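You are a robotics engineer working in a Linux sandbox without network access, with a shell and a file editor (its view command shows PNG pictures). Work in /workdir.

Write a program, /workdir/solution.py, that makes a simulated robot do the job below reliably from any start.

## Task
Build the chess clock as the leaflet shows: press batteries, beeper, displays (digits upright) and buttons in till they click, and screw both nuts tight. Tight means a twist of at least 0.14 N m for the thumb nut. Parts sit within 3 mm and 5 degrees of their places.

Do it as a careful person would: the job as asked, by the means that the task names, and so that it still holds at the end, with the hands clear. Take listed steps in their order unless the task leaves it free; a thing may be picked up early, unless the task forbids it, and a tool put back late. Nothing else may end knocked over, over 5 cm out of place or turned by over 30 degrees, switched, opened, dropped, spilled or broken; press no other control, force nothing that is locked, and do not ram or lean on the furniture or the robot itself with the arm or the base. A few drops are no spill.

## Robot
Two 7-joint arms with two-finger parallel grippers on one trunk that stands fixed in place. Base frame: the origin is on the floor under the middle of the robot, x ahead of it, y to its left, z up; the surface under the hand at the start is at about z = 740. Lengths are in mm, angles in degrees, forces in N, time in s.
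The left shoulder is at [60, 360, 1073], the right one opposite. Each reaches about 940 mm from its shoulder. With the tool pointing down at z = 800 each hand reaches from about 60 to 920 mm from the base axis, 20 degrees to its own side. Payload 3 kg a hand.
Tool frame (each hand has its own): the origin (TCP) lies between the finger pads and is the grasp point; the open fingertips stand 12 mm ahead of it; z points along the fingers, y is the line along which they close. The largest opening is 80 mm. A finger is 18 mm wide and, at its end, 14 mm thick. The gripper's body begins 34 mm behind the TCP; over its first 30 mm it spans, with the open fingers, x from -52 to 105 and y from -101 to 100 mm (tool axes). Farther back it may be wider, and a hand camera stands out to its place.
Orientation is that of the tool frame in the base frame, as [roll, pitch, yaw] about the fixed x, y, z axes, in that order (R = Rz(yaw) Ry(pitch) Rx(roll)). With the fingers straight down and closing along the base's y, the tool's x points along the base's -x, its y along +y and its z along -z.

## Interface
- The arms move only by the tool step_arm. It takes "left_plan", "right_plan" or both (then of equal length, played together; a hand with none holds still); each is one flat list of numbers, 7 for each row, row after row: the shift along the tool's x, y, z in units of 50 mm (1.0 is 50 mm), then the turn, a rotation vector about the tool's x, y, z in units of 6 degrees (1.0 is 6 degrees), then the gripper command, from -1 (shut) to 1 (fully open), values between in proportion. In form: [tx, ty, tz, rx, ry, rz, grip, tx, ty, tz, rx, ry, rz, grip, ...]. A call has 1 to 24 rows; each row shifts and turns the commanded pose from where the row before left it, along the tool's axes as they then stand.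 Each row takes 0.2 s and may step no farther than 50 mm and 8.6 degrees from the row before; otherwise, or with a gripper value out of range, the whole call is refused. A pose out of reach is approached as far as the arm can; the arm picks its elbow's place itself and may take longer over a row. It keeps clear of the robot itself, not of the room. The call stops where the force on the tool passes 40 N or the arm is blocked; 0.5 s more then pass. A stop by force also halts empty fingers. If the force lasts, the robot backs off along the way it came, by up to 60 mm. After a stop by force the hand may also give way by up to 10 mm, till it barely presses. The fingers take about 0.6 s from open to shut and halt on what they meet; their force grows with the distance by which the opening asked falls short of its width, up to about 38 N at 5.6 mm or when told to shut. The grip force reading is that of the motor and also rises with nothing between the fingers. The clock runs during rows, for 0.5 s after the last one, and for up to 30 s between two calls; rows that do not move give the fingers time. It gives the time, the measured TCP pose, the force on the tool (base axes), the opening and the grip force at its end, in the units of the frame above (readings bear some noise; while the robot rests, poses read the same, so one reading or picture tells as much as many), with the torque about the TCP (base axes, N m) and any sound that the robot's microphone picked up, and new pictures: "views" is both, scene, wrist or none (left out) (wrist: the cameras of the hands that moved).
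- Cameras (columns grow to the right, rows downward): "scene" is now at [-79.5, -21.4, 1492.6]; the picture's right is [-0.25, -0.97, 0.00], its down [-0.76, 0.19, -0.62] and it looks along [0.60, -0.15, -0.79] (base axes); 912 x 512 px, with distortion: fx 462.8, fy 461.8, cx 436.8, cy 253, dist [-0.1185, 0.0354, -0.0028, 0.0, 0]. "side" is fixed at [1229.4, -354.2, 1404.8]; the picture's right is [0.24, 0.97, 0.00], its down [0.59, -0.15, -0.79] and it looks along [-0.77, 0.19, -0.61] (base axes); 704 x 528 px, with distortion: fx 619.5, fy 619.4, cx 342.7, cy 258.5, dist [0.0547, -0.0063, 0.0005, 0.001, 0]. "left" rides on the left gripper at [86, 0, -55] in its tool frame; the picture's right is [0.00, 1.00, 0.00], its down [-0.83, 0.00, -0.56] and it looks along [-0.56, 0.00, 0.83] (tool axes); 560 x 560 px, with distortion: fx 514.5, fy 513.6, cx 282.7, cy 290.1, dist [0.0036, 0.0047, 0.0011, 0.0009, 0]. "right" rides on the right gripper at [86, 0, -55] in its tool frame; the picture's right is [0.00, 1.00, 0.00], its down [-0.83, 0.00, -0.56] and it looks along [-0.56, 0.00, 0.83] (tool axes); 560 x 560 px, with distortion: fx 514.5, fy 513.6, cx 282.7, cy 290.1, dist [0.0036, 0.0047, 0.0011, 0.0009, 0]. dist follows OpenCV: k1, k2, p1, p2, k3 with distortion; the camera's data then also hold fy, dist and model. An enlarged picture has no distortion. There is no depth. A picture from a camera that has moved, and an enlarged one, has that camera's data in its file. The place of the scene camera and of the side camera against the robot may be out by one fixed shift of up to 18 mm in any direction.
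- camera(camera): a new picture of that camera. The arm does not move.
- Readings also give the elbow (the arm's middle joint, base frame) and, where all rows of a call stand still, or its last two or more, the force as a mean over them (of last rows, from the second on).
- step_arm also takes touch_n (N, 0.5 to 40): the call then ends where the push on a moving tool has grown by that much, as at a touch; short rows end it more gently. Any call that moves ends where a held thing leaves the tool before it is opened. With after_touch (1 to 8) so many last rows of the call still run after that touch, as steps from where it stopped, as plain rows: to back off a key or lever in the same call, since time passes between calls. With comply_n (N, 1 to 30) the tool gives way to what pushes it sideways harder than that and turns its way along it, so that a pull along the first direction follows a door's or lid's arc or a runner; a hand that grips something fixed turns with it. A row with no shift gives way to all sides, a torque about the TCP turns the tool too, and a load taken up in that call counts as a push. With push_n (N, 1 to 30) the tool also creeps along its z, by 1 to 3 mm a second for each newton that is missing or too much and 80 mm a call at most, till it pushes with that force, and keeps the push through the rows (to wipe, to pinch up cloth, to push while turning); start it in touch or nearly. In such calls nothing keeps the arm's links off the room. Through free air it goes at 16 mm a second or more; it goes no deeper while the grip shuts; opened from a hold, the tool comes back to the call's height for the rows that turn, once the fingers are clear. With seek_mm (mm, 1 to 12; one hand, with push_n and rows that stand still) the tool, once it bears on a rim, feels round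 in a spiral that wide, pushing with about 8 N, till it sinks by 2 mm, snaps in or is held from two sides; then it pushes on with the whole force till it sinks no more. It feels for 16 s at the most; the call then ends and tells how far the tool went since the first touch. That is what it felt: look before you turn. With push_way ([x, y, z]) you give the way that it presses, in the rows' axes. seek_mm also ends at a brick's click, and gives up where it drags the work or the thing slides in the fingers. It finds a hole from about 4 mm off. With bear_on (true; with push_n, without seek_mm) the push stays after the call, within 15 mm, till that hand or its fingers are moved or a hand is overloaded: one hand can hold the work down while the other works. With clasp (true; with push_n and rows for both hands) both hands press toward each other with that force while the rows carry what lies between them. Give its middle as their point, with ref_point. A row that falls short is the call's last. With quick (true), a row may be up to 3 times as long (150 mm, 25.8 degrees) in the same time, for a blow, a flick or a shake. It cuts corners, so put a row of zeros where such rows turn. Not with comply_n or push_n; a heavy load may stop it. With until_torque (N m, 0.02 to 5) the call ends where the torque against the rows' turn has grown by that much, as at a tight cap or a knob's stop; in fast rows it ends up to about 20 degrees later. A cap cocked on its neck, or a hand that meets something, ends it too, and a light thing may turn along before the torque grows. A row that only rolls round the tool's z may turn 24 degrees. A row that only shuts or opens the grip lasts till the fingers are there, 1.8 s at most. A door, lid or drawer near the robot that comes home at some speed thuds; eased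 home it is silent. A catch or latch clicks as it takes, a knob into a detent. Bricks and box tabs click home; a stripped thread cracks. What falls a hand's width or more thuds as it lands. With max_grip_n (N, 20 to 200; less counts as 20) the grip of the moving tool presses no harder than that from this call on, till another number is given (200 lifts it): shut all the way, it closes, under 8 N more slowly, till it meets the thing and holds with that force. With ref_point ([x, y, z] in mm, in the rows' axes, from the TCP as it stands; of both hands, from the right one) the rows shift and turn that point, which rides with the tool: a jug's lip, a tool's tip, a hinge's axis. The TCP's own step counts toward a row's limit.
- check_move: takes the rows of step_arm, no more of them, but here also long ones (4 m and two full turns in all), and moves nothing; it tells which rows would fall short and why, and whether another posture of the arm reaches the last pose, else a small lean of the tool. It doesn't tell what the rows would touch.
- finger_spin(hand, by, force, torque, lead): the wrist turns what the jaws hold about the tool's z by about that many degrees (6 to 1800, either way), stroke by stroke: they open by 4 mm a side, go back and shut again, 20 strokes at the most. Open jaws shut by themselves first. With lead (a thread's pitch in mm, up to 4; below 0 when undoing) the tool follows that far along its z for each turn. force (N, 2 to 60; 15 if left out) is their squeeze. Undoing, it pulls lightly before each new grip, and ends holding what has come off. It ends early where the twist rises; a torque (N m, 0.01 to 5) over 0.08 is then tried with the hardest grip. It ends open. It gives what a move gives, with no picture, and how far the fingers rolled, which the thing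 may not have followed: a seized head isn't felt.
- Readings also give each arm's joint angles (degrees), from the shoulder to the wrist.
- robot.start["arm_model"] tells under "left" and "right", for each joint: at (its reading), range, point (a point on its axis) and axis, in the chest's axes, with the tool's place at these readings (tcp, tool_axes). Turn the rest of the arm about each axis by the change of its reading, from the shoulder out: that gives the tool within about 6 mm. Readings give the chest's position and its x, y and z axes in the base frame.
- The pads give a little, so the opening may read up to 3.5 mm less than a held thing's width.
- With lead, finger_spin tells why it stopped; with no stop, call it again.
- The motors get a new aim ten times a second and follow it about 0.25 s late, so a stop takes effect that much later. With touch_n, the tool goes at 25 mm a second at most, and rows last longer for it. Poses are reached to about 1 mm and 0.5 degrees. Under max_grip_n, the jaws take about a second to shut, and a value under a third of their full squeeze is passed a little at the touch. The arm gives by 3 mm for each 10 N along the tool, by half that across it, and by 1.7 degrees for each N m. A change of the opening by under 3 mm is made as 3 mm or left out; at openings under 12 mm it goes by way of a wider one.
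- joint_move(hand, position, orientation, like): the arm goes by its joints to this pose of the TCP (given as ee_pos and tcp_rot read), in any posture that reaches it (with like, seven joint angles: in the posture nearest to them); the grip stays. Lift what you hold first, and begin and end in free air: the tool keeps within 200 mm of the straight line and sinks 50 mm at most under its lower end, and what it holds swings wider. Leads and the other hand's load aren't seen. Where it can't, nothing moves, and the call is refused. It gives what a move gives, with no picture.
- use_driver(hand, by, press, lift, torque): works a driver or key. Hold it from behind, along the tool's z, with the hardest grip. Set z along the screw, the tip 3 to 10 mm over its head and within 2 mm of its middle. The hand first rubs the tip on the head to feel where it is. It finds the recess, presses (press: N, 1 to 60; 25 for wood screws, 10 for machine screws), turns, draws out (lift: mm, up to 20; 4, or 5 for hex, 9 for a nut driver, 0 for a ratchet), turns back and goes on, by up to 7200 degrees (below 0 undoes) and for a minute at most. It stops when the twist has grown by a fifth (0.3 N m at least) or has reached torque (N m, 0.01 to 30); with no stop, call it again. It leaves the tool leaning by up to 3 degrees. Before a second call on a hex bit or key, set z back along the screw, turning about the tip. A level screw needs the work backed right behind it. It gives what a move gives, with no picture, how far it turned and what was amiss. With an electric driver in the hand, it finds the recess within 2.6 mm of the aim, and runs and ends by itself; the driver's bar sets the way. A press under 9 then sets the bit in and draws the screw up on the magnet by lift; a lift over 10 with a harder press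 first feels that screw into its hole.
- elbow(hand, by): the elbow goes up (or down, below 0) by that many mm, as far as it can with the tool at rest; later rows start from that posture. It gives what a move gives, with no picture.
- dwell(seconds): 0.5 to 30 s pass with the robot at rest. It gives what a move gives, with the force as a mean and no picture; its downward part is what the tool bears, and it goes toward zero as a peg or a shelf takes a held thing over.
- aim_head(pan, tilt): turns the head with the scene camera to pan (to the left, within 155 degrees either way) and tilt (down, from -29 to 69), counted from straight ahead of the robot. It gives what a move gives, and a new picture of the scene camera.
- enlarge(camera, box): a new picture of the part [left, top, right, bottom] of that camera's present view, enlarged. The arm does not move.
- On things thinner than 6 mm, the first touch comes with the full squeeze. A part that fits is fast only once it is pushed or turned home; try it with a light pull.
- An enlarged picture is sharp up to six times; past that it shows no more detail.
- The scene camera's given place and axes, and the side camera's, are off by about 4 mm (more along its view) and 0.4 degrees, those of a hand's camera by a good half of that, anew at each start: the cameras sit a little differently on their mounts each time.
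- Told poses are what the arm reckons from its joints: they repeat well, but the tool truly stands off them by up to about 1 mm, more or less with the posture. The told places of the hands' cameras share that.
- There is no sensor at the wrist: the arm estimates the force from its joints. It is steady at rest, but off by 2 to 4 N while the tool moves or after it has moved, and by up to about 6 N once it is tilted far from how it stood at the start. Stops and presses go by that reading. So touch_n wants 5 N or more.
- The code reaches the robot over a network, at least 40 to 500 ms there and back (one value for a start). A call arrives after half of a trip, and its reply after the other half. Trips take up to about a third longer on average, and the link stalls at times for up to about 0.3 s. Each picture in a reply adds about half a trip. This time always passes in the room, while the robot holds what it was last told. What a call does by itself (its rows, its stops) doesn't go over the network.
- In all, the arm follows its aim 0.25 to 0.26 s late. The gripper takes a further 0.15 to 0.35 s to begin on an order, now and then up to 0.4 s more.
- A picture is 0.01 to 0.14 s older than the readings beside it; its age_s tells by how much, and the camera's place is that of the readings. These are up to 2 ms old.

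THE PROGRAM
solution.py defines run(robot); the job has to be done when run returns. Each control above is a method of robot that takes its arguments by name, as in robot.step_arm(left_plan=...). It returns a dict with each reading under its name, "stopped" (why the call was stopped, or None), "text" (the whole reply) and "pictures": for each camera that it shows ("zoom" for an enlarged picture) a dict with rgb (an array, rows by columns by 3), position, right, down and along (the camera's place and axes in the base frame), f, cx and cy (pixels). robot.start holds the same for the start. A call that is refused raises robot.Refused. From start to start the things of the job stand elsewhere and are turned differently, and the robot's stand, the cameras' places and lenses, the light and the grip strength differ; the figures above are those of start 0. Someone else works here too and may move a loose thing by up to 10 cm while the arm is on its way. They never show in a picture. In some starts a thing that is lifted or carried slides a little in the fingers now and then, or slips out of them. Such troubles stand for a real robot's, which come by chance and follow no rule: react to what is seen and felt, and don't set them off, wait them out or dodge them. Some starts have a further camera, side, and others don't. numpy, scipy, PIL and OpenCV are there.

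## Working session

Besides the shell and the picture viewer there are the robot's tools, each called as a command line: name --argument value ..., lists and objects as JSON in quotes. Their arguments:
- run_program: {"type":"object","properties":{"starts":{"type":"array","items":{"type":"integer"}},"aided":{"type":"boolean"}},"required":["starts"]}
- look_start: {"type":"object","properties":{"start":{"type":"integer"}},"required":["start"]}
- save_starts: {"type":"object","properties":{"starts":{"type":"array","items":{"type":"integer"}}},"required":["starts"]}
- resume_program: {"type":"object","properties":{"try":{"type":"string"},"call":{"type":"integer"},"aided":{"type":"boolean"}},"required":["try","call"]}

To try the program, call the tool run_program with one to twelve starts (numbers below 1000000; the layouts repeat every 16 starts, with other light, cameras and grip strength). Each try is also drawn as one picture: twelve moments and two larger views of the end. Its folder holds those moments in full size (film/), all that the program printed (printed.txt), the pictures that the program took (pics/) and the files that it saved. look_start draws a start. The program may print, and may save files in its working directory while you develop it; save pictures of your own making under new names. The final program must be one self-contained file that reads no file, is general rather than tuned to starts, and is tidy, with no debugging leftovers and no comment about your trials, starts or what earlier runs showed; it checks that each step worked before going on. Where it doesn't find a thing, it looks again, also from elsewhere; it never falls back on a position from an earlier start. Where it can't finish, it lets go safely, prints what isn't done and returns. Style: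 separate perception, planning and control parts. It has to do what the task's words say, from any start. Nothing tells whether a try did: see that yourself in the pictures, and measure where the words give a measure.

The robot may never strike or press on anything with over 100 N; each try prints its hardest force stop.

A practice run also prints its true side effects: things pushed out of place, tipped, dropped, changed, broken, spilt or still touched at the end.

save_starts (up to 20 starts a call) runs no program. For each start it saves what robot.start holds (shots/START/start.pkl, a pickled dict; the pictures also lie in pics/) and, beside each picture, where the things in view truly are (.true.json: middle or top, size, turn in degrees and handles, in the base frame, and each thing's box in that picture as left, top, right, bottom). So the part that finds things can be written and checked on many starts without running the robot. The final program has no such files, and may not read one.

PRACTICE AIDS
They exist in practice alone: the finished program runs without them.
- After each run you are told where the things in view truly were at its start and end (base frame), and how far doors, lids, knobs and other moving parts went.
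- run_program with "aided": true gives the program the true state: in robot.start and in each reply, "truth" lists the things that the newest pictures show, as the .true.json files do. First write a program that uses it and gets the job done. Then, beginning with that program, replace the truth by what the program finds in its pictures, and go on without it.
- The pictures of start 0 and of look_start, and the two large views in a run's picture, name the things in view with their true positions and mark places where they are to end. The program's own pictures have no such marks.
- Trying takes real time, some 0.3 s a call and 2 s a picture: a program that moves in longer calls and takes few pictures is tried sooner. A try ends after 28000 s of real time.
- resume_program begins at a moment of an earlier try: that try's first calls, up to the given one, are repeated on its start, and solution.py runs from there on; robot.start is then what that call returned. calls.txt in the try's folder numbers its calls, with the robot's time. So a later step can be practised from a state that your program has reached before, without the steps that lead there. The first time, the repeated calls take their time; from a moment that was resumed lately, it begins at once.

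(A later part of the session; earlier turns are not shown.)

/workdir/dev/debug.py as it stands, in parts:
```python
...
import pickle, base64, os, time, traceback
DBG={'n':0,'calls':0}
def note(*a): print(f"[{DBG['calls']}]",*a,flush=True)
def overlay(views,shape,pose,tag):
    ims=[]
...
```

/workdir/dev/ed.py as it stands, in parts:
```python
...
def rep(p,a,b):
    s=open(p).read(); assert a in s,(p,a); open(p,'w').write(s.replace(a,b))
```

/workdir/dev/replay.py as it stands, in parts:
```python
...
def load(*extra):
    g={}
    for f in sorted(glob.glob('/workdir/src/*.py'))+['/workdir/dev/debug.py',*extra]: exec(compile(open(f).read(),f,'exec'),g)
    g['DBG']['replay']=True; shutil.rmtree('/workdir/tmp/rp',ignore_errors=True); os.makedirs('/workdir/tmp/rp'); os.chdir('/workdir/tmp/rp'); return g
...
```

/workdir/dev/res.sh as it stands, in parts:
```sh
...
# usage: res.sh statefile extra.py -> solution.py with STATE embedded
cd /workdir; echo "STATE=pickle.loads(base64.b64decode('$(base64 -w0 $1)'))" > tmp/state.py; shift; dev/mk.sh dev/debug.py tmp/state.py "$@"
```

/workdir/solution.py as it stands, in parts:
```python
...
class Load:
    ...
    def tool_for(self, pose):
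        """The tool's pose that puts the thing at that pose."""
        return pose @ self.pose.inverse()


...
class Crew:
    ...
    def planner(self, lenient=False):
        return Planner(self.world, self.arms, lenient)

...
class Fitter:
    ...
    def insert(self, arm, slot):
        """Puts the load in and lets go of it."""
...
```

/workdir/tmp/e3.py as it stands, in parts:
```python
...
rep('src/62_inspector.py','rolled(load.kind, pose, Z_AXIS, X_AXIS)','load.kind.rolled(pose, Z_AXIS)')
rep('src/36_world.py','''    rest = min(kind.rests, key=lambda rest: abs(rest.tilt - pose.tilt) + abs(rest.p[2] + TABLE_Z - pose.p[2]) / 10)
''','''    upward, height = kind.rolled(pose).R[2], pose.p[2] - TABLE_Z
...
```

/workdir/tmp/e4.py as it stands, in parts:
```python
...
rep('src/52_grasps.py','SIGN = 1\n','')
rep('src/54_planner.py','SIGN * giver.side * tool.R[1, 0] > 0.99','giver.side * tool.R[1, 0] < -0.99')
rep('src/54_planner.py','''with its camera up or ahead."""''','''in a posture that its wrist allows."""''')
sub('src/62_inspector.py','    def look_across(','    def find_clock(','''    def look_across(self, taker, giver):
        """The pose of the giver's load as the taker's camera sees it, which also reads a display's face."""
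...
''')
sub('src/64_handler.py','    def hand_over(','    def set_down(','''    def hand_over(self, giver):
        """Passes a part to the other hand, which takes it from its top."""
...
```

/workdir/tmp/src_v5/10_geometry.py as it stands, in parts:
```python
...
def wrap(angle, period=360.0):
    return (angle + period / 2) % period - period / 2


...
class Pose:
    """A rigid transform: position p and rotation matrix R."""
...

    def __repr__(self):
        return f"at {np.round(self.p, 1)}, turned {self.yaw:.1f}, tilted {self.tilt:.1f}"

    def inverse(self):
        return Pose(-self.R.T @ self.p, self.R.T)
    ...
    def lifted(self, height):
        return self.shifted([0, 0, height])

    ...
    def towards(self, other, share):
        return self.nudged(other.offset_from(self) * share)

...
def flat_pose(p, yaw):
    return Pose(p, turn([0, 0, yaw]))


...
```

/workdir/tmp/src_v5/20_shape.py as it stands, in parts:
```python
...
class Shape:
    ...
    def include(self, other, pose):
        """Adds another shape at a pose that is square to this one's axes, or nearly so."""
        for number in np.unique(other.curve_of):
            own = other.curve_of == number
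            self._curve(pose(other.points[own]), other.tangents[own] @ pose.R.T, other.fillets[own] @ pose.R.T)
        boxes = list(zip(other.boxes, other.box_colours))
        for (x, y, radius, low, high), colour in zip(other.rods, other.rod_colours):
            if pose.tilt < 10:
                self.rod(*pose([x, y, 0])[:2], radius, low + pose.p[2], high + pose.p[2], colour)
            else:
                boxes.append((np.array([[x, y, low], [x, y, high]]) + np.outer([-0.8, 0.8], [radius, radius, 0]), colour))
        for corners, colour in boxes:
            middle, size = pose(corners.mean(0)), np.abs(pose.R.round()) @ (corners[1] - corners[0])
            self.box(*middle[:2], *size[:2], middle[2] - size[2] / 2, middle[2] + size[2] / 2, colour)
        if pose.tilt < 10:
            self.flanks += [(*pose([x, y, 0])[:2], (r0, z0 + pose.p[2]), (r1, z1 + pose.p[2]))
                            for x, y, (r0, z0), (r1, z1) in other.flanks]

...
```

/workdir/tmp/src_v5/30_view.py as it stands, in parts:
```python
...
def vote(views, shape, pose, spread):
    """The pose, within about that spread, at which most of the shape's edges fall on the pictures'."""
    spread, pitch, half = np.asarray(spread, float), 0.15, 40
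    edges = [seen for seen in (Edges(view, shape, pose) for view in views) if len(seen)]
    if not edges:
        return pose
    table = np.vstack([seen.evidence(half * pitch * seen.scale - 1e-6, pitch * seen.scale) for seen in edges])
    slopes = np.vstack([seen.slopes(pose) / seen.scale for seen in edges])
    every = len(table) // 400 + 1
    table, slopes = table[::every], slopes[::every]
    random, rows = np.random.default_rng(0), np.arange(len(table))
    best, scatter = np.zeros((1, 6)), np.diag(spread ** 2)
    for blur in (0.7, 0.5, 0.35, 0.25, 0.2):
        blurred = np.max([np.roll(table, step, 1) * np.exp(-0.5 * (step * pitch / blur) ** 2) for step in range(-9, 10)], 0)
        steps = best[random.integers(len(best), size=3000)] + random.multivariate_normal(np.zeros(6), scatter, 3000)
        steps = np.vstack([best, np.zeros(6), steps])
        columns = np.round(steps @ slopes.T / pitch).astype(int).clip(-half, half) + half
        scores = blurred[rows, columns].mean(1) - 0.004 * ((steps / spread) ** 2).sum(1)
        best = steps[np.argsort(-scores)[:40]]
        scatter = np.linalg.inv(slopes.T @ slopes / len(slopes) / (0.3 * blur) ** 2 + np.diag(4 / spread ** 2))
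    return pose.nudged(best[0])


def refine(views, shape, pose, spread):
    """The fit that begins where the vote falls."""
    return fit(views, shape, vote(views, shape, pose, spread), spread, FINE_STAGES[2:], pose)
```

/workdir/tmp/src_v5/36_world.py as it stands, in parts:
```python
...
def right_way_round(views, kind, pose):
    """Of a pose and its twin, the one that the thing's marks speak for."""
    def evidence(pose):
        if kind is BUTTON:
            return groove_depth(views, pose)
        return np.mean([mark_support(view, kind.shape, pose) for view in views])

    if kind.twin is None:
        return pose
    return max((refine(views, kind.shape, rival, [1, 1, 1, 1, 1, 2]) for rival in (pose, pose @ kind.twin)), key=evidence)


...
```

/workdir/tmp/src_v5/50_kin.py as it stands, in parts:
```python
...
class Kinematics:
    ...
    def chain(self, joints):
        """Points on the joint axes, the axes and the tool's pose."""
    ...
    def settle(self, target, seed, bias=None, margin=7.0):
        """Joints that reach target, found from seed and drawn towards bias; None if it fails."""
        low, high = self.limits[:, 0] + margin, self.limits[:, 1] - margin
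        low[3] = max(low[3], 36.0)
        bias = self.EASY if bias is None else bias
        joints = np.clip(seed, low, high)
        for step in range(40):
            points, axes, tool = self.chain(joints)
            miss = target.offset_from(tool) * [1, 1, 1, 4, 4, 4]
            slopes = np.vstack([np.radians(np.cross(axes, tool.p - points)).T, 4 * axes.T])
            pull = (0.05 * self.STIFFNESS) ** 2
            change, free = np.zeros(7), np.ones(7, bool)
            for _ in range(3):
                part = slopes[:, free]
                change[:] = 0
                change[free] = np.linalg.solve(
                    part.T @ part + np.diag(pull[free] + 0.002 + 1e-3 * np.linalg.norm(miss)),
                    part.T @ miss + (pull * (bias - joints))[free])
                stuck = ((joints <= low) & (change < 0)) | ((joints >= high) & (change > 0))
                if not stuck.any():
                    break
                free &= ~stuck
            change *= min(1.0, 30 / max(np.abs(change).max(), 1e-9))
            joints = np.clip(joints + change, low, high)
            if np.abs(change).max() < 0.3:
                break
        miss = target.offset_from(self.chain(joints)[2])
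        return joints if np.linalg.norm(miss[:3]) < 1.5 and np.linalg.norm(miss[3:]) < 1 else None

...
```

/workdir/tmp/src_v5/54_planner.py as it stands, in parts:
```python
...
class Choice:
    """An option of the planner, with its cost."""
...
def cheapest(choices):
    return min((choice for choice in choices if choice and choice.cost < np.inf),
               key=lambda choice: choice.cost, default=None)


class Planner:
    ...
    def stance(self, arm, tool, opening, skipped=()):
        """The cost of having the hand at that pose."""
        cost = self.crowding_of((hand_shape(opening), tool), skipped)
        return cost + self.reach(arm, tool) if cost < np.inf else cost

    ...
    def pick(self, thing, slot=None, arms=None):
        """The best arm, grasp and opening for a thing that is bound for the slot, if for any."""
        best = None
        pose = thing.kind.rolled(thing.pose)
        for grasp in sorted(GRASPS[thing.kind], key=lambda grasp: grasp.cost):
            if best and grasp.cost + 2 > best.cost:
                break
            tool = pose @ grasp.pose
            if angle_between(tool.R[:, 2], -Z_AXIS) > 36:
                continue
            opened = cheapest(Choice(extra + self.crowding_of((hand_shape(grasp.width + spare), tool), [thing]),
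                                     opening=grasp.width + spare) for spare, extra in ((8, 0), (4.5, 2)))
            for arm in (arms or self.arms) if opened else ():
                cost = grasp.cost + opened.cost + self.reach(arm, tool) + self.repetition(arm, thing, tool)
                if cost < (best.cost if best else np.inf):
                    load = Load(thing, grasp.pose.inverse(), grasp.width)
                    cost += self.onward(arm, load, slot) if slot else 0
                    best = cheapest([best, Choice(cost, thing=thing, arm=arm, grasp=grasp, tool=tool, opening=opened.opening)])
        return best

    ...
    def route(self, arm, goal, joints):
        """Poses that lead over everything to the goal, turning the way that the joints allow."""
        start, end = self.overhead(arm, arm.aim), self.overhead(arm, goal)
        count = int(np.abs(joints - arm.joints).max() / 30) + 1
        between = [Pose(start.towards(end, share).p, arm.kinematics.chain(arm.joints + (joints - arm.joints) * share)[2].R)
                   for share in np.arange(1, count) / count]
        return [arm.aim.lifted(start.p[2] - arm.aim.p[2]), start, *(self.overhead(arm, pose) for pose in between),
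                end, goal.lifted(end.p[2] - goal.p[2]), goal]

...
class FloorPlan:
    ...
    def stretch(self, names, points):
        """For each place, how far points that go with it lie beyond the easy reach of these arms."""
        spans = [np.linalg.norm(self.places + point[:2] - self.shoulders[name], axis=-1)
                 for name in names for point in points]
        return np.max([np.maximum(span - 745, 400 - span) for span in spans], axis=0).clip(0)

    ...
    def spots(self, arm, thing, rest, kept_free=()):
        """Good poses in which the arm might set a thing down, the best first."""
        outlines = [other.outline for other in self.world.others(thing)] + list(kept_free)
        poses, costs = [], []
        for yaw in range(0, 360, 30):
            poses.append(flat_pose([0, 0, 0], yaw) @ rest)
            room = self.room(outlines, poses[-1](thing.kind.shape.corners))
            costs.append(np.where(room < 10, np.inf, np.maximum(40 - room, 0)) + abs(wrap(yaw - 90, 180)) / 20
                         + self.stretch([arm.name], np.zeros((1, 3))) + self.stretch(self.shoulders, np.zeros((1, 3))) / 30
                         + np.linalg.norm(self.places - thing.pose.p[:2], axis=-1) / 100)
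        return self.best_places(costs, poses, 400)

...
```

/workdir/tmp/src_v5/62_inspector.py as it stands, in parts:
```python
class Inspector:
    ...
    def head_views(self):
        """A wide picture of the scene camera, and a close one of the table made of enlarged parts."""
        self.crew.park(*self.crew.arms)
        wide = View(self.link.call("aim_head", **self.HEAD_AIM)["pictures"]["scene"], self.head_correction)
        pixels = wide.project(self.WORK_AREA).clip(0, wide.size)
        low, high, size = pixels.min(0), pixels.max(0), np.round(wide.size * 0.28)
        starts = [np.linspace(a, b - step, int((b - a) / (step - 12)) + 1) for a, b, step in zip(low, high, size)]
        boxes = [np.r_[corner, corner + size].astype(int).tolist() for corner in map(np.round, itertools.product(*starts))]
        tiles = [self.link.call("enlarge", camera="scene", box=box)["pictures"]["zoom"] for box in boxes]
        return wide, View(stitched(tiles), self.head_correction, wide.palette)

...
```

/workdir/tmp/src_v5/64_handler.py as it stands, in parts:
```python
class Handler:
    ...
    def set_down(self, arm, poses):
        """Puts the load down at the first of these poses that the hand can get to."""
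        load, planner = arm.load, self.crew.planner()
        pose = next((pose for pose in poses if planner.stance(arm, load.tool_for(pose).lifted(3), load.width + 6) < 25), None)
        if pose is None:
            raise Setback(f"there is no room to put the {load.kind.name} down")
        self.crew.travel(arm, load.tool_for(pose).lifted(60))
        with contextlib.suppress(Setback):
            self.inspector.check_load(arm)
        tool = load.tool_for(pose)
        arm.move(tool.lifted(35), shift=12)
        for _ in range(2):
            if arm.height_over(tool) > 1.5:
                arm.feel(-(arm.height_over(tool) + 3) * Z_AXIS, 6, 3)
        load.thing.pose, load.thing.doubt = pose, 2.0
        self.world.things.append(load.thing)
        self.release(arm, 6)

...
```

```bash
cd /workdir; python - <<'E'
import sys; sys.path.insert(0,'dev')
from ed import rep
rep('src/20_shape.py','''                boxes.append((np.array([[x, y, low], [x, y, high]]) + np.outer([-0.8, 0.8], [radius, radius, 0]), colour))
''','''                half = 0.8 * radius
                boxes.append((np.array([[x - half, y - half, low], [x + half, y + half, high]]), colour))
''')
rep('src/30_view.py','''        blurred = np.max([np.roll(table, step, 1) * np.exp(-0.5 * (step * pitch / blur) ** 2) for step in range(-9, 10)], 0)
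''','''        blurred = np.max([np.roll(table, step, 1) * np.exp(-0.5 * (step * pitch / blur) ** 2)
                          for step in range(-9, 10)], 0)
''')
rep('src/36_world.py','''    return max((refine(views, kind.shape, rival, [1, 1, 1, 1, 1, 2]) for rival in (pose, pose @ kind.twin)), key=evidence)
''','''    rivals = [refine(views, kind.shape, rival, [1, 1, 1, 1, 1, 2]) for rival in (pose, pose @ kind.twin)]
    return max(rivals, key=evidence)
''')
rep('src/54_planner.py','''                    best = cheapest([best, Choice(cost, thing=thing, arm=arm, grasp=grasp, tool=tool, opening=opened.opening)])
''','''                    option = Choice(cost, thing=thing, arm=arm, grasp=grasp, tool=tool, opening=opened.opening)
                    best = cheapest([best, option])
''')
rep('src/54_planner.py','''        count = int(np.abs(joints - arm.joints).max() / 30) + 1
        between = [Pose(start.towards(end, share).p, arm.kinematics.chain(arm.joints + (joints - arm.joints) * share)[2].R)
''','''        change = joints - arm.joints
        count = int(np.abs(change).max() / 30) + 1
        between = [Pose(start.towards(end, share).p, arm.kinematics.chain(arm.joints + change * share)[2].R)
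''')
rep('src/54_planner.py','''        poses, costs = [], []
        for yaw in range(0, 360, 30):
            poses.append(flat_pose([0, 0, 0], yaw) @ rest)
            room = self.room(outlines, poses[-1](thing.kind.shape.corners))
            costs.append(np.where(room < 10, np.inf, np.maximum(40 - room, 0)) + abs(wrap(yaw - 90, 180)) / 20
                         + self.stretch([arm.name], np.zeros((1, 3))) + self.stretch(self.shoulders, np.zeros((1, 3))) / 30
                         + np.linalg.norm(self.places - thing.pose.p[:2], axis=-1) / 100)
''','''        middle, poses, costs = np.zeros((1, 3)), [], []
        remoteness = (self.stretch([arm.name], middle) + self.stretch(self.shoulders, middle) / 30
                      + np.linalg.norm(self.places - thing.pose.p[:2], axis=-1) / 100)
        for yaw in range(0, 360, 30):
            poses.append(flat_pose([0, 0, 0], yaw) @ rest)
            room = self.room(outlines, poses[-1](thing.kind.shape.corners))
            cost = np.where(room < 10, np.inf, np.maximum(40 - room, 0))
            costs.append(cost + remoteness + abs(wrap(yaw - 90, 180)) / 20)
''')
rep('src/62_inspector.py','''        boxes = [np.r_[corner, corner + size].astype(int).tolist() for corner in map(np.round, itertools.product(*starts))]
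''','''        corners = np.round(list(itertools.product(*starts)))
        boxes = np.c_[corners, corners + size].astype(int).tolist()
''')
rep('src/64_handler.py','''        pose = next((pose for pose in poses if planner.stance(arm, load.tool_for(pose).lifted(3), load.width + 6) < 25), None)
''','''        handy = (pose for pose in poses if planner.stance(arm, load.tool_for(pose).lifted(3), load.width + 6) < 25)
        pose = next(handy, None)
''')
rep('src/50_kin.py','for step in range(40):','for _ in range(40):')
rep('src/10_geometry.py','''    def __repr__(self):
        return f"at {np.round(self.p, 1)}, turned {self.yaw:.1f}, tilted {self.tilt:.1f}"

''','')
rep('dev/debug.py',"DBG={'n':0,'calls':0}\n","DBG={'n':0,'calls':0}\nPose.__repr__=lambda self:f'at {np.round(self.p, 1)}, turned {self.yaw:.1f}, tilted {self.tilt:.1f}'\n")
E
python dev/unused.py; dev/mk.sh; python -c "import solution"; tail -5 solution.py | cat -A | tail -4; python - <<'E'
import re
s=open('/workdir/solution.py').read()
# blank-line conventions between top-level blocks
for m in re.finditer(r'\n(\n*)(class |def |# =====|@functools)',s):
    n=len(m[1]); line=s.count('\n',0,m.end())+1
    prev=s[:m.start()].rsplit('\n',1)[-1]
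    if n!=2 and not prev.startswith(('#','@')): print(line,n,m[2],'|',prev[:50])
E
```

```text
long calibrate 36
$
$
def run(robot):$
    Job(robot).run()$
```

run_program --starts '[48,49,50,51,52,53,54,55,56,57]'

```text
start 48: the program ran to its end; ended at 1661 s after 829 calls; force stops 0; side effects: none; picture: runs/041_start48/film.png
truly, at the start (base frame, mm): clock case middle [690.0, -85.0, 764.0], turned 90.0 degrees; circuit board middle [441.0, 133.0, 755.0], turned 103.0 degrees; rocker bar middle [522.0, -280.0, 760.0], turned -90.0 degrees; clock cover middle [676.0, -288.0, 754.0], turned -74.0 degrees; white plunger middle [454.0, -529.0, 758.0], turned -108.0 degrees; black plunger middle [568.0, -211.0, 758.0], turned 171.0 degrees; battery middle [553.0, -32.0, 747.0], turned 137.0 degrees; battery middle [554.0, -147.0, 747.0], turned -3.0 degrees; beeper middle [495.0, -6.0, 747.0], turned 149.0 degrees; clock display middle [470.0, 250.0, 757.0], turned 166.0 degrees; clock display middle [586.0, 266.0, 758.0], turned 41.0 degrees; push button middle [511.0, -112.0, 746.0], turned -17.0 degrees; push button middle [396.0, -384.0, 746.0], turned -87.0 degrees; push button middle [443.0, -345.0, 754.0], turned -89.0 degrees; push button middle [613.0, -414.0, 746.0], turned 67.0 degrees; thumb nut middle [419.0, -121.0, 747.0], turned 83.0 degrees
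truly, at the end (base frame, mm): clock case middle [690.0, -87.0, 764.0], turned 89.0 degrees; circuit board middle [704.0, -87.0, 770.0], turned 89.0 degrees; rocker bar middle [657.0, -86.0, 770.0], turned -91.0 degrees; clock cover middle [690.0, -87.0, 780.0], turned 89.0 degrees; white plunger middle [654.0, -136.0, 793.0], turned -49.0 degrees; black plunger middle [657.0, -36.0, 794.0], turned -175.0 degrees; battery middle [703.0, -127.0, 755.0], turned 89.0 degrees; battery middle [704.0, -47.0, 755.0], turned 89.0 degrees; beeper middle [704.0, -87.0, 753.0], turned 148.0 degrees; clock display middle [692.0, -129.0, 773.0], turned 89.0 degrees; clock display middle [693.0, -45.0, 773.0], turned 89.0 degrees; push button middle [722.0, -126.0, 777.0], turned -4.0 degrees; push button middle [723.0, -48.0, 777.0], turned -76.0 degrees; push button middle [723.0, -74.0, 777.0], turned -44.0 degrees; push button middle [722.0, -100.0, 777.0], turned -106.0 degrees; thumb nut middle [723.0, -14.0, 788.0], turned 60.0 degrees
The chess clock is built.

start 49: the program ran to its end; ended at 1646 s after 804 calls; force stops 0; side effects: none; picture: runs/041_start49/film.png
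truly, at the start (base frame, mm): clock case middle [532.0, -36.0, 764.0], turned -176.0 degrees; circuit board middle [637.0, 248.0, 764.0], turned -94.0 degrees; rocker bar middle [522.0, -230.0, 760.0], turned -90.0 degrees; clock cover middle [725.0, -368.0, 754.0], turned -12.0 degrees; white plunger middle [598.0, -189.0, 758.0], turned -109.0 degrees; black plunger middle [429.0, -455.0, 758.0], turned -79.0 degrees; battery middle [601.0, 67.0, 747.0], turned 17.0 degrees; battery middle [406.0, -5.0, 747.0], turned 121.0 degrees; beeper middle [574.0, 185.0, 755.0], turned -108.0 degrees; clock display middle [531.0, 265.0, 760.0], turned -55.0 degrees; clock display middle [667.0, -79.0, 747.0], turned -112.0 degrees; push button middle [532.0, -459.0, 746.0], turned -120.0 degrees; push button middle [526.0, 64.0, 746.0], turned -156.0 degrees; push button middle [485.0, -456.0, 746.0], turned 55.0 degrees; push button middle [408.0, -505.0, 746.0], turned 171.0 degrees; thumb nut middle [604.0, -484.0, 747.0], turned -163.0 degrees
truly, at the end (base frame, mm): clock case middle [531.0, -40.0, 764.0], turned -174.0 degrees; circuit board middle [530.0, -25.0, 770.0], turned -174.0 degrees; rocker bar middle [535.0, -74.0, 770.0], turned -174.0 degrees; clock cover middle [532.0, -40.0, 780.0], turned -174.0 degrees; white plunger middle [586.0, -68.0, 793.0], turned -89.0 degrees; black plunger middle [486.0, -79.0, 794.0], turned -27.0 degrees; battery middle [490.0, -30.0, 755.0], turned 6.0 degrees; battery middle [570.0, -22.0, 755.0], turned 6.0 degrees; beeper middle [530.0, -26.0, 753.0], turned -91.0 degrees; clock display middle [573.0, -33.0, 773.0], turned -174.0 degrees; clock display middle [490.0, -42.0, 773.0], turned -174.0 degrees;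 push button middle [567.0, -3.0, 777.0], turned -82.0 degrees; push button middle [489.0, -12.0, 777.0], turned 144.0 degrees; push button middle [541.0, -6.0, 777.0], turned -39.0 degrees; push button middle [515.0, -9.0, 777.0], turned -126.0 degrees; thumb nut middle [601.0, 0.0, 788.0], turned -168.0 degrees
The chess clock is built.

start 50: the program ran to its end; ended at 2389 s after 1250 calls; force stops 0; side effects: none; picture: runs/041_start50/film.png
truly, at the start (base frame, mm): clock case middle [790.0, -53.0, 764.0], turned -90.0 degrees; circuit board middle [846.0, 225.0, 753.0], turned -174.0 degrees; rocker bar middle [672.0, -280.0, 760.0], turned -90.0 degrees; clock cover middle [838.0, -383.0, 754.0], turned 37.0 degrees; white plunger middle [603.0, -532.0, 758.0], turned -100.0 degrees; black plunger middle [836.0, -246.0, 758.0], turned -58.0 degrees; battery middle [677.0, 29.0, 747.0], turned -177.0 degrees; battery middle [562.0, 32.0, 747.0], turned 160.0 degrees; beeper middle [697.0, -19.0, 747.0], turned -23.0 degrees; clock display middle [583.0, -85.0, 747.0], turned 78.0 degrees; clock display middle [694.0, -152.0, 747.0], turned 40.0 degrees; push button middle [532.0, -428.0, 746.0], turned 120.0 degrees; push button middle [616.0, -162.0, 746.0], turned -18.0 degrees; push button middle [627.0, -239.0, 754.0], turned -147.0 degrees; push button middle [754.0, -221.0, 746.0], turned 133.0 degrees; thumb nut middle [645.0, -36.0, 747.0], turned 122.0 degrees
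truly, at the end (base frame, mm): clock case middle [603.0, -31.0, 764.0], turned -87.0 degrees; circuit board middle [589.0, -31.0, 770.0], turned -87.0 degrees; rocker bar middle [637.0, -29.0, 770.0], turned -87.0 degrees; clock cover middle [603.0, -31.0, 780.0], turned -87.0 degrees; white plunger middle [635.0, 22.0, 793.0], turned -52.0 degrees; black plunger middle [639.0, -78.0, 794.0], turned -25.0 degrees; battery middle [587.0, 9.0, 755.0], turned 93.0 degrees; battery middle [591.0, -71.0, 755.0], turned 93.0 degrees; beeper middle [589.0, -31.0, 753.0], turned -66.0 degrees; clock display middle [603.0, -73.0, 773.0], turned -87.0 degrees; clock display middle [599.0, 11.0, 773.0], turned -87.0 degrees; push button middle [573.0, -71.0, 777.0], turned -76.0 degrees; push button middle [570.0, -19.0, 777.0], turned -134.0 degrees; push button middle [572.0, -45.0, 777.0], turned -40.0 degrees; push button middle [569.0, 7.0, 777.0], turned 4.0 degrees; thumb nut middle [568.0, 41.0, 788.0], turned -118.0 degrees
Setback: the right fingers met something.
Setback: the rocker bar does not sit in its place.
Setback: there is no room for the fingers round the rocker bar.
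Setback: there is no room for the fingers round the rocker bar.
Setback: there is no room for the fingers round the rocker bar.
Setback: there is no room for the fingers round the rocker bar.
Setback: there is no room for the fingers round the rocker bar.
Setback: there is no room for the fingers round the rocker bar.
Setback: there is no room for the fingers round the rocker bar.
The chess clock is built.

start 51: the program ran to its end; ended at 1766 s after 936 calls; force stops 0; side effects: none; picture: runs/041_start51/film.png
truly, at the start (base frame, mm): clock case middle [746.0, -32.0, 764.0], turned -89.0 degrees; circuit board middle [648.0, 426.0, 756.0], turned -82.0 degrees; rocker bar middle [622.0, -180.0, 760.0], turned -90.0 degrees; clock cover middle [752.0, -234.0, 754.0], turned 108.0 degrees; white plunger middle [476.0, -236.0, 758.0], turned 15.0 degrees; black plunger middle [648.0, -370.0, 766.0], turned -95.0 degrees; battery middle [563.0, 125.0, 747.0], turned -77.0 degrees; battery middle [667.0, 108.0, 747.0], turned -19.0 degrees; beeper middle [506.0, -59.0, 747.0], turned -112.0 degrees; clock display middle [509.0, 386.0, 755.0], turned -18.0 degrees; clock display middle [729.0, 222.0, 752.0], turned 147.0 degrees; push button middle [728.0, 112.0, 746.0], turned 170.0 degrees; push button middle [588.0, 20.0, 746.0], turned -116.0 degrees; push button middle [484.0, 75.0, 746.0], turned 125.0 degrees; push button middle [835.0, -85.0, 746.0], turned -35.0 degrees; thumb nut middle [586.0, -22.0, 747.0], turned 154.0 degrees
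truly, at the end (base frame, mm): clock case middle [624.0, -21.0, 764.0], turned -178.0 degrees; circuit board middle [624.0, -6.0, 770.0], turned -178.0 degrees; rocker bar middle [626.0, -54.0, 770.0], turned -178.0 degrees; clock cover middle [625.0, -20.0, 780.0], turned -178.0 degrees; white plunger middle [676.0, -52.0, 793.0], turned 32.0 degrees; black plunger middle [576.0, -55.0, 794.0], turned -30.0 degrees; battery middle [664.0, -5.0, 755.0], turned 2.0 degrees; battery middle [584.0, -8.0, 755.0], turned 1.0 degrees; beeper middle [624.0, -7.0, 753.0], turned -141.0 degrees; clock display middle [583.0, -19.0, 773.0], turned -178.0 degrees; clock display middle [667.0, -17.0, 773.0], turned -178.0 degrees; push button middle [611.0, 11.0, 777.0], turned 45.0 degrees; push button middle [637.0, 12.0, 777.0], turned 147.0 degrees; push button middle [663.0, 13.0, 777.0], turned -91.0 degrees; push button middle [585.0, 11.0, 777.0], turned 0.0 degrees; thumb nut middle [551.0, 9.0, 788.0], turned 154.0 degrees
Setback: the left arm was stopped: stopped in row 9 (left hand): the held thing left the tool; the commanded pose is now the measured one.
Setback: the left arm was stopped: stopped in row 18 (left hand): the held thing left the tool; the commanded pose is now the measured one.
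Setback: joint_move was refused: it found no way there; nothing moved.
The chess clock is built.

start 52: the program ran to its end; ended at 2388 s after 981 calls; force stops 0; side effects: none; picture: runs/041_start52/film.png
truly, at the start (base frame, mm): clock case middle [610.0, -30.0, 764.0], turned -90.0 degrees; circuit board middle [599.0, 169.0, 763.0], turned -168.0 degrees; rocker bar middle [572.0, -230.0, 760.0], turned -90.0 degrees; clock cover middle [790.0, -337.0, 754.0], turned -30.0 degrees; white plunger middle [481.0, -50.0, 758.0], turned 117.0 degrees; black plunger middle [426.0, -258.0, 758.0], turned -174.0 degrees; battery middle [499.0, 58.0, 747.0], turned -48.0 degrees; battery middle [760.0, 169.0, 747.0], turned 135.0 degrees; beeper middle [516.0, -90.0, 747.0], turned 152.0 degrees; clock display middle [433.0, 202.0, 747.0], turned 110.0 degrees; clock display middle [698.0, 4.0, 747.0], turned 77.0 degrees; push button middle [760.0, -60.0, 746.0], turned -87.0 degrees; push button middle [541.0, -288.0, 754.0], turned -166.0 degrees; push button middle [548.0, -136.0, 746.0], turned -2.0 degrees; push button middle [690.0, -477.0, 746.0], turned -175.0 degrees; thumb nut middle [449.0, -437.0, 747.0], turned 173.0 degrees
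truly, at the end (base frame, mm): clock case middle [606.0, -29.0, 764.0], turned -88.0 degrees; circuit board middle [593.0, -30.0, 770.0], turned -88.0 degrees; rocker bar middle [641.0, -28.0, 770.0], turned -88.0 degrees; clock cover middle [607.0, -29.0, 780.0], turned -88.0 degrees; white plunger middle [640.0, 22.0, 794.0], turned 78.0 degrees; black plunger middle [643.0, -77.0, 793.0], turned -157.0 degrees; battery middle [594.0, -70.0, 755.0], turned 92.0 degrees; battery middle [591.0, 10.0, 755.0], turned 92.0 degrees; beeper middle [592.0, -30.0, 753.0], turned 108.0 degrees; clock display middle [607.0, -71.0, 773.0], turned -88.0 degrees; clock display middle [604.0, 13.0, 773.0], turned -88.0 degrees; push button middle [577.0, -69.0, 777.0], turned 125.0 degrees; push button middle [575.0, -17.0, 777.0], turned -131.0 degrees; push button middle [576.0, -43.0, 777.0], turned -16.0 degrees; push button middle [574.0, 9.0, 777.0], turned 3.0 degrees; thumb nut middle [577.0, -103.0, 788.0], turned 175.0 degrees
Setback: the battery is not where it was.
The chess clock is built.

start 53: the program ran to its end; ended at 2183 s after 853 calls; force stops 0; side effects: none; picture: runs/041_start53/film.png
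truly, at the start (base frame, mm): clock case middle [587.0, -93.0, 764.0], turned -87.0 degrees; circuit board middle [750.0, 259.0, 759.0], turned 14.0 degrees; rocker bar middle [572.0, -280.0, 760.0], turned -90.0 degrees; clock cover middle [726.0, -316.0, 754.0], turned -77.0 degrees; white plunger middle [601.0, -447.0, 766.0], turned -140.0 degrees; black plunger middle [651.0, -442.0, 758.0], turned 37.0 degrees; battery middle [465.0, 281.0, 747.0], turned 39.0 degrees; battery middle [554.0, 40.0, 747.0], turned 11.0 degrees; beeper middle [501.0, -156.0, 747.0], turned 67.0 degrees; clock display middle [510.0, 114.0, 751.0], turned -50.0 degrees; clock display middle [608.0, 121.0, 755.0], turned -19.0 degrees; push button middle [630.0, -330.0, 746.0], turned -166.0 degrees; push button middle [713.0, -52.0, 746.0], turned 108.0 degrees; push button middle [690.0, -147.0, 746.0], turned 5.0 degrees; push button middle [560.0, -534.0, 746.0], turned 48.0 degrees; thumb nut middle [444.0, -299.0, 747.0], turned 174.0 degrees
truly, at the end (base frame, mm): clock case middle [582.0, -98.0, 764.0], turned -88.0 degrees; circuit board middle [569.0, -99.0, 770.0], turned -89.0 degrees; rocker bar middle [616.0, -97.0, 770.0], turned -89.0 degrees; clock cover middle [582.0, -98.0, 780.0], turned -89.0 degrees; white plunger middle [615.0, -46.0, 793.0], turned -94.0 degrees; black plunger middle [618.0, -146.0, 794.0], turned 24.0 degrees; battery middle [567.0, -59.0, 755.0], turned 92.0 degrees; battery middle [569.0, -139.0, 755.0], turned 92.0 degrees; beeper middle [568.0, -99.0, 753.0], turned 129.0 degrees; clock display middle [582.0, -140.0, 773.0], turned -89.0 degrees; clock display middle [579.0, -56.0, 773.0], turned -89.0 degrees; push button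 middle [552.0, -138.0, 777.0], turned 14.0 degrees; push button middle [551.0, -112.0, 777.0], turned -37.0 degrees; push button middle [550.0, -60.0, 777.0], turned 3.0 degrees; push button middle [550.0, -86.0, 777.0], turned -147.0 degrees; thumb nut middle [552.0, -172.0, 788.0], turned -158.0 degrees
Setback: the cover is not where it was.
The chess clock is built.

start 54: the program ran to its end; ended at 1716 s after 902 calls; force stops 0; side effects: none; picture: runs/041_start54/film.png
truly, at the start (base frame, mm): clock case middle [518.0, -144.0, 764.0], turned -76.0 degrees; circuit board middle [703.0, -156.0, 747.0], turned 83.0 degrees; rocker bar middle [539.0, -336.0, 760.0], turned -90.0 degrees; clock cover middle [649.0, -347.0, 754.0], turned -89.0 degrees; white plunger middle [478.0, -450.0, 766.0], turned -143.0 degrees; black plunger middle [500.0, -619.0, 758.0], turned 124.0 degrees; battery middle [665.0, -16.0, 747.0], turned 89.0 degrees; battery middle [402.0, -111.0, 747.0], turned -24.0 degrees; beeper middle [475.0, 115.0, 755.0], turned -39.0 degrees; clock display middle [407.0, -36.0, 747.0], turned 72.0 degrees; clock display middle [650.0, 179.0, 755.0], turned 35.0 degrees; push button middle [740.0, -338.0, 746.0], turned 143.0 degrees; push button middle [625.0, -167.0, 746.0], turned 57.0 degrees; push button middle [415.0, -189.0, 746.0], turned 172.0 degrees; push button middle [639.0, -492.0, 746.0], turned 179.0 degrees; thumb nut middle [501.0, -350.0, 755.0], turned 68.0 degrees
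truly, at the end (base frame, mm): clock case middle [513.0, -151.0, 764.0], turned -80.0 degrees; circuit board middle [500.0, -154.0, 770.0], turned -80.0 degrees; rocker bar middle [546.0, -146.0, 770.0], turned -79.0 degrees; clock cover middle [513.0, -151.0, 780.0], turned -81.0 degrees; white plunger middle [539.0, -97.0, 794.0], turned -89.0 degrees; black plunger middle [555.0, -196.0, 793.0], turned 179.0 degrees; battery middle [493.0, -114.0, 755.0], turned 100.0 degrees; battery middle [506.0, -193.0, 755.0], turned -80.0 degrees; beeper middle [500.0, -154.0, 753.0], turned -15.0 degrees; clock display middle [519.0, -193.0, 773.0], turned -80.0 degrees; clock display middle [504.0, -110.0, 773.0], turned -80.0 degrees; push button middle [489.0, -195.0, 777.0], turned -109.0 degrees; push button middle [475.0, -119.0, 777.0], turned -165.0 degrees; push button middle [480.0, -144.0, 777.0], turned -125.0 degrees; push button middle [484.0, -170.0, 777.0], turned -22.0 degrees; thumb nut middle [469.0, -85.0, 788.0], turned 94.0 degrees
Setback: the rocker bar does not go in.
The chess clock is built.

start 55: the program ran to its end; ended at 2254 s after 1092 calls; force stops 0; side effects: none; picture: runs/041_start55/film.png
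truly, at the start (base frame, mm): clock case middle [725.0, 7.0, 764.0], turned -90.0 degrees; circuit board middle [738.0, 198.0, 763.0], turned -67.0 degrees; rocker bar middle [672.0, -180.0, 760.0], turned -90.0 degrees; clock cover middle [877.0, -284.0, 754.0], turned -22.0 degrees; white plunger middle [813.0, -111.0, 758.0], turned 172.0 degrees; black plunger middle [857.0, -135.0, 758.0], turned 147.0 degrees; battery middle [586.0, 404.0, 747.0], turned -18.0 degrees; battery middle [594.0, 242.0, 755.0], turned 49.0 degrees; beeper middle [630.0, -11.0, 747.0], turned -134.0 degrees; clock display middle [839.0, 238.0, 747.0], turned -75.0 degrees; clock display middle [534.0, 194.0, 747.0], turned -105.0 degrees; push button middle [825.0, -49.0, 746.0], turned 12.0 degrees; push button middle [616.0, -61.0, 746.0], turned -1.0 degrees; push button middle [574.0, 5.0, 746.0], turned -136.0 degrees; push button middle [622.0, 31.0, 746.0], turned 13.0 degrees; thumb nut middle [628.0, -312.0, 755.0], turned -54.0 degrees
truly, at the end (base frame, mm): clock case middle [637.0, 3.0, 764.0], turned -91.0 degrees; circuit board middle [623.0, 3.0, 770.0], turned -91.0 degrees; rocker bar middle [671.0, 2.0, 770.0], turned -91.0 degrees; clock cover middle [637.0, 2.0, 780.0], turned -92.0 degrees; white plunger middle [673.0, 51.0, 794.0], turned -145.0 degrees; black plunger middle [670.0, -49.0, 793.0], turned 69.0 degrees; battery middle [624.0, 43.0, 755.0], turned -91.0 degrees; battery middle [622.0, -37.0, 755.0], turned 89.0 degrees; beeper middle [623.0, 3.0, 753.0], turned 171.0 degrees; clock display middle [634.0, -39.0, 773.0], turned -91.0 degrees; clock display middle [636.0, 45.0, 773.0], turned -91.0 degrees; push button middle [604.0,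 -36.0, 777.0], turned -90.0 degrees; push button middle [606.0, 42.0, 777.0], turned -10.0 degrees; push button middle [605.0, -10.0, 777.0], turned 132.0 degrees; push button middle [606.0, 16.0, 777.0], turned -165.0 degrees; thumb nut middle [604.0, -69.0, 788.0], turned -56.0 degrees
Setback: the left arm was stopped: stopped in row 9 (left hand): the held thing left the tool; the commanded pose is now the measured one.
Setback: the right arm was stopped: stopped in row 10 (right hand): the held thing left the tool; the commanded pose is now the measured one.
Setback: the fingers closed to 0.0 mm on the black plunger.
Setback: the fingers closed to 0.0 mm on the black plunger.
The chess clock is built.

start 56: the program ran to its end; ended at 2240 s after 1213 calls; force stops 0; side effects: none; picture: runs/041_start56/film.png
truly, at the start (base frame, mm): clock case middle [801.0, 42.0, 764.0], turned -89.0 degrees; circuit board middle [609.0, 403.0, 757.0], turned 166.0 degrees; rocker bar middle [682.0, -83.0, 760.0], turned -91.0 degrees; clock cover middle [817.0, -204.0, 754.0], turned -110.0 degrees; white plunger middle [628.0, -160.0, 766.0], turned 104.0 degrees; black plunger middle [658.0, 151.0, 758.0], turned -2.0 degrees; battery middle [869.0, 219.0, 747.0], turned -107.0 degrees; battery middle [524.0, 189.0, 747.0], turned 102.0 degrees; beeper middle [712.0, 117.0, 747.0], turned -83.0 degrees; clock display middle [577.0, 43.0, 747.0], turned 19.0 degrees; clock display middle [588.0, 237.0, 754.0], turned -131.0 degrees; push button middle [650.0, -18.0, 754.0], turned -142.0 degrees; push button middle [677.0, 44.0, 746.0], turned -42.0 degrees; push button middle [683.0, -356.0, 746.0], turned -103.0 degrees; push button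 middle [653.0, -267.0, 754.0], turned 164.0 degrees; thumb nut middle [623.0, -317.0, 747.0], turned 123.0 degrees
truly, at the end (base frame, mm): clock case middle [581.0, 87.0, 764.0], turned -89.0 degrees; circuit board middle [567.0, 87.0, 770.0], turned -89.0 degrees; rocker bar middle [615.0, 88.0, 770.0], turned -89.0 degrees; clock cover middle [581.0, 88.0, 780.0], turned -89.0 degrees; white plunger middle [615.0, 139.0, 793.0], turned 136.0 degrees; black plunger middle [616.0, 39.0, 794.0], turned 80.0 degrees; battery middle [567.0, 47.0, 755.0], turned 90.0 degrees; battery middle [566.0, 127.0, 755.0], turned -90.0 degrees; beeper middle [567.0, 87.0, 753.0], turned -112.0 degrees; clock display middle [578.0, 129.0, 773.0], turned -89.0 degrees; clock display middle [579.0, 45.0, 773.0], turned -89.0 degrees; push button middle [549.0, 100.0, 777.0], turned -150.0 degrees; push button middle [549.0, 74.0, 777.0], turned 139.0 degrees; push button middle [548.0, 126.0, 777.0], turned 1.0 degrees; push button middle [549.0, 48.0, 777.0], turned 115.0 degrees; thumb nut middle [549.0, 14.0, 788.0], turned 124.0 degrees
Setback: the black plunger is not where it was.
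Setback: the black plunger is not where it was.
Setback: the fingers closed to 0.0 mm on the black plunger.
Setback: the black plunger does not sit in its place.
Setback: the black plunger is not where it was.
Setback: the black plunger is not where it was.
Setback: the black plunger is not where it was.
Setback: the black plunger is not where it was.
Setback: the black plunger is not where it was.
Setback: the black plunger is not where it was.
Setback: the black plunger is not where it was.
Setback: the black plunger is not where it was.
Setback: the black plunger is not where it was.
Not done: put the black plunger in.

start 57: the program ran to its end; ended at 1668 s after 906 calls; force stops 0; side effects: none; picture: runs/041_start57/film.png
truly, at the start (base frame, mm): clock case middle [646.0, -56.0, 764.0], turned 89.0 degrees; circuit board middle [749.0, 128.0, 759.0], turned -23.0 degrees; rocker bar middle [642.0, -261.0, 760.0], turned -90.0 degrees; clock cover middle [750.0, -310.0, 754.0], turned -90.0 degrees; white plunger middle [569.0, -382.0, 766.0], turned -79.0 degrees; black plunger middle [615.0, -516.0, 758.0], turned 81.0 degrees; battery middle [496.0, 169.0, 747.0], turned 101.0 degrees; battery middle [755.0, -137.0, 747.0], turned 99.0 degrees; beeper middle [501.0, -44.0, 747.0], turned -109.0 degrees; clock display middle [519.0, 284.0, 747.0], turned -88.0 degrees; clock display middle [589.0, 141.0, 755.0], turned -18.0 degrees; push button middle [899.0, -318.0, 746.0], turned -73.0 degrees; push button middle [668.0, -510.0, 746.0], turned 61.0 degrees; push button middle [842.0, -156.0, 746.0], turned -16.0 degrees; push button middle [711.0, -184.0, 746.0], turned 79.0 degrees; thumb nut middle [516.0, -452.0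, 750.0], turned 103.0 degrees
truly, at the end (base frame, mm): clock case middle [643.0, -56.0, 764.0], turned 88.0 degrees; circuit board middle [656.0, -56.0, 770.0], turned 88.0 degrees; rocker bar middle [609.0, -54.0, 770.0], turned -92.0 degrees; clock cover middle [642.0, -55.0, 780.0], turned 87.0 degrees; white plunger middle [607.0, -103.0, 794.0], turned -51.0 degrees; black plunger middle [611.0, -3.0, 793.0], turned 139.0 degrees; battery middle [655.0, -96.0, 755.0], turned 88.0 degrees; battery middle [658.0, -16.0, 755.0], turned 88.0 degrees; beeper middle [657.0, -56.0, 753.0], turned -109.0 degrees; clock display middle [646.0, -14.0, 773.0], turned 88.0 degrees; clock display middle [643.0, -98.0, 773.0], turned 88.0 degrees; push button middle [676.0, -18.0, 777.0], turned -97.0 degrees; push button middle [673.0, -96.0, 777.0], turned 0.0 degrees; push button middle [675.0, -44.0, 777.0], turned -45.0 degrees; push button middle [674.0, -70.0, 777.0], turned 43.0 degrees; thumb nut middle [678.0, 16.0, 788.0], turned 28.0 degrees
Setback: there is no room for the fingers round the button.
The chess clock is built.
```

View /workdir/runs/041_start56/film.png

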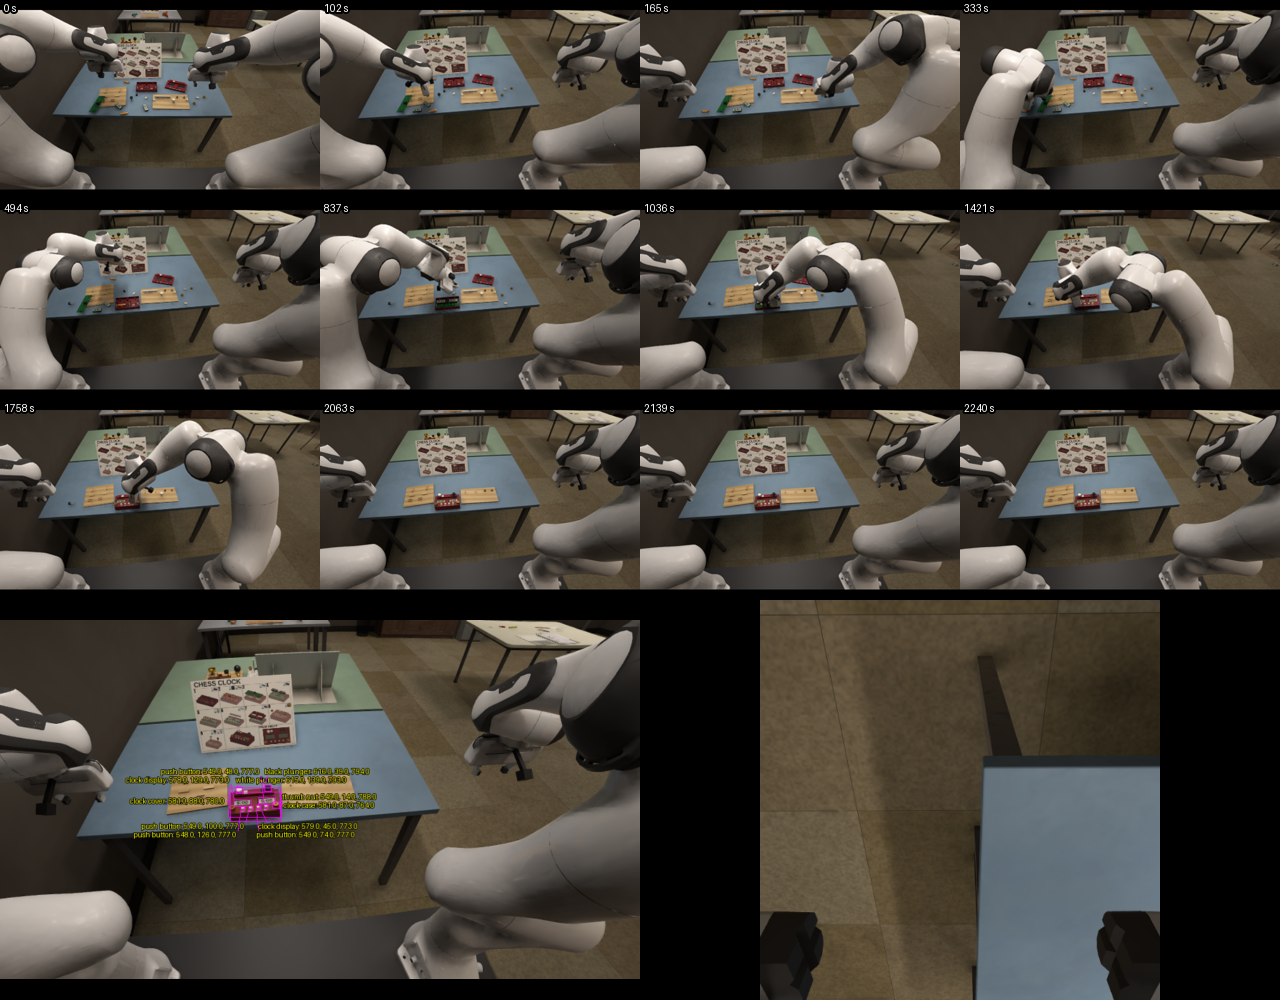

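```bash
cd /workdir; ls runs/041_start56/pics | grep -c png; ls runs/041_start56/pics | grep png | tail -5; grep -n "finger_spin" runs/041_start56/calls.txt | tail -2 | cut -c1-150; awk 'NR>925 && NR<1060' runs/041_start56/calls.txt | cut -c1-90 | grep -v "step_arm" | head -70
```

```text
355
970_zoom.png
972_right.png
975_zoom.png
986_zoom.png
995_zoom.png
922:922 1750.9 s finger_spin
932:932 1796.6 s finger_spin
927 1760.3 s enlarge
932 1796.6 s finger_spin
936 1803.0 s enlarge
947 1821.4 s enlarge
958 1840.5 s enlarge
960 1842.2 s enlarge
962 1843.8 s enlarge
965 1847.1 s enlarge
974 1862.8 s enlarge
975 1863.2 s enlarge
977 1865.3 s enlarge
978 1865.7 s enlarge
988 1882.7 s camera
990 1884.3 s enlarge
995 1897.5 s enlarge
997 1899.1 s enlarge
999 1900.6 s enlarge
1002 1905.3 s enlarge
1012 1924.2 s enlarge
1016 1930.5 s enlarge
1018 1931.7 s enlarge
1020 1933.0 s enlarge
1031 1952.1 s joint_move
1035 1957.0 s enlarge
1036 1957.4 s enlarge
1038 1959.7 s enlarge
1039 1960.1 s enlarge
1049 1978.2 s enlarge
1051 1979.7 s enlarge
1052 1984.4 s dwell
1055 1992.4 s joint_move
1057 1994.8 s aim_head
1058 1995.0 s enlarge
1059 1995.2 s enlarge
```

```bash
cd /workdir; ls runs/041_start56/pics | grep png | sort -n | awk -F_ '$1>=950' | tr '\n' ' '; cat dev/m.py
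```

```text
954_zoom.png 955_right.png 957_zoom.png 958_zoom.png 970_zoom.png 972_right.png 975_zoom.png 986_zoom.png 995_zoom.png 1006_zoom.png 1017_zoom.png 1019_zoom.png 1021_zoom.png 1024_zoom.png 1034_zoom.png 1035_zoom.png 1037_zoom.png 1038_zoom.png 1048_right.png 1050_zoom.png 1055_zoom.png 1057_zoom.png 1059_zoom.png 1062_zoom.png 1072_zoom.png 1076_zoom.png 1078_zoom.png 1080_zoom.png 1096_zoom.png 1097_zoom.png 1099_zoom.png 1100_zoom.png 1110_zoom.png 1112_zoom.png 1118_scene.png 1119_zoom.png 1120_zoom.png 1121_zoom.png 1122_zoom.png 1123_zoom.png 1124_zoom.png 1127_zoom.png 1129_zoom.png 1131_zoom.png 1135_scene.png 1136_zoom.png 1137_zoom.png 1138_zoom.png 1139_zoom.png 1140_zoom.png 1141_zoom.png 1144_zoom.png 1148_scene.png 1149_zoom.png 1150_zoom.png 1151_zoom.png 1152_zoom.png 1153_zoom.png 1154_zoom.png 1157_zoom.png 1159_zoom.png 1161_zoom.png 1165_scene.png 1166_zoom.png 1167_zoom.png 1168_zoom.png 1169_zoom.png 1170_zoom.png 1171_zoom.png 1174_zoom.png 1176_zoom.png 1178_zoom.png 1182_scene.png 1183_zoom.png 1184_zoom.png 1185_zoom.png 1186_zoom.png 1187_zoom.png 1188_zoom.png 1191_zoom.png 1193_zoom.png 1195_zoom.png 1199_scene.png 1200_zoom.png 1201_zoom.png 1202_zoom.png 1203_zoom.png 1204_zoom.png 1205_zoom.png 1209_zoom.png 1214_scene.png 1215_zoom.png 1216_zoom.png 1217_zoom.png 1218_zoom.png 1219_zoom.png 1220_zoom.png 1223_zoom.png 1225_zoom.png 1227_zoom.png 1231_scene.png 1232_zoom.png 1233_zoom.png 1234_zoom.png 1235_zoom.png 1236_zoom.png 1237_zoom.png 1240_left.png 1245_right.png 1248_right.png 1253_zoom.png 1259_scene.png 1260_zoom.png 1261_zoom.png 1262_zoom.png 1263_zoom.png 1264_zoom.png 1265_zoom.png 1268_zoom.png 1270_zoom.png 1272_zoom.png import sys,cv2,glob,numpy as np
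# m.py height width files... : flow montage into tmp/a.png
H,Wd=int(sys.argv[1]),int(sys.argv[2]); rows=[[]]
for f in sys.argv[3:]:
    i=cv2.imread(f); i=cv2.resize(i,(i.shape[1]*H//i.shape[0],H),interpolation=cv2.INTER_AREA); cv2.putText(i,f.split('/')[-1][:-4],(3,14),0,.5,(0,255,0),1)
    if sum(x.shape[1] for x in rows[-1])+i.shape[1]>Wd and rows[-1]: rows.append([])
    rows[-1].append(i)
rows=[np.hstack(r) for r in rows]; w=max(r.shape[1] for r in rows)
cv2.imwrite('/workdir/tmp/a.png',np.vstack([np.pad(r,((0,0),(0,w-r.shape[1]),(0,0))) for r in rows]))
```

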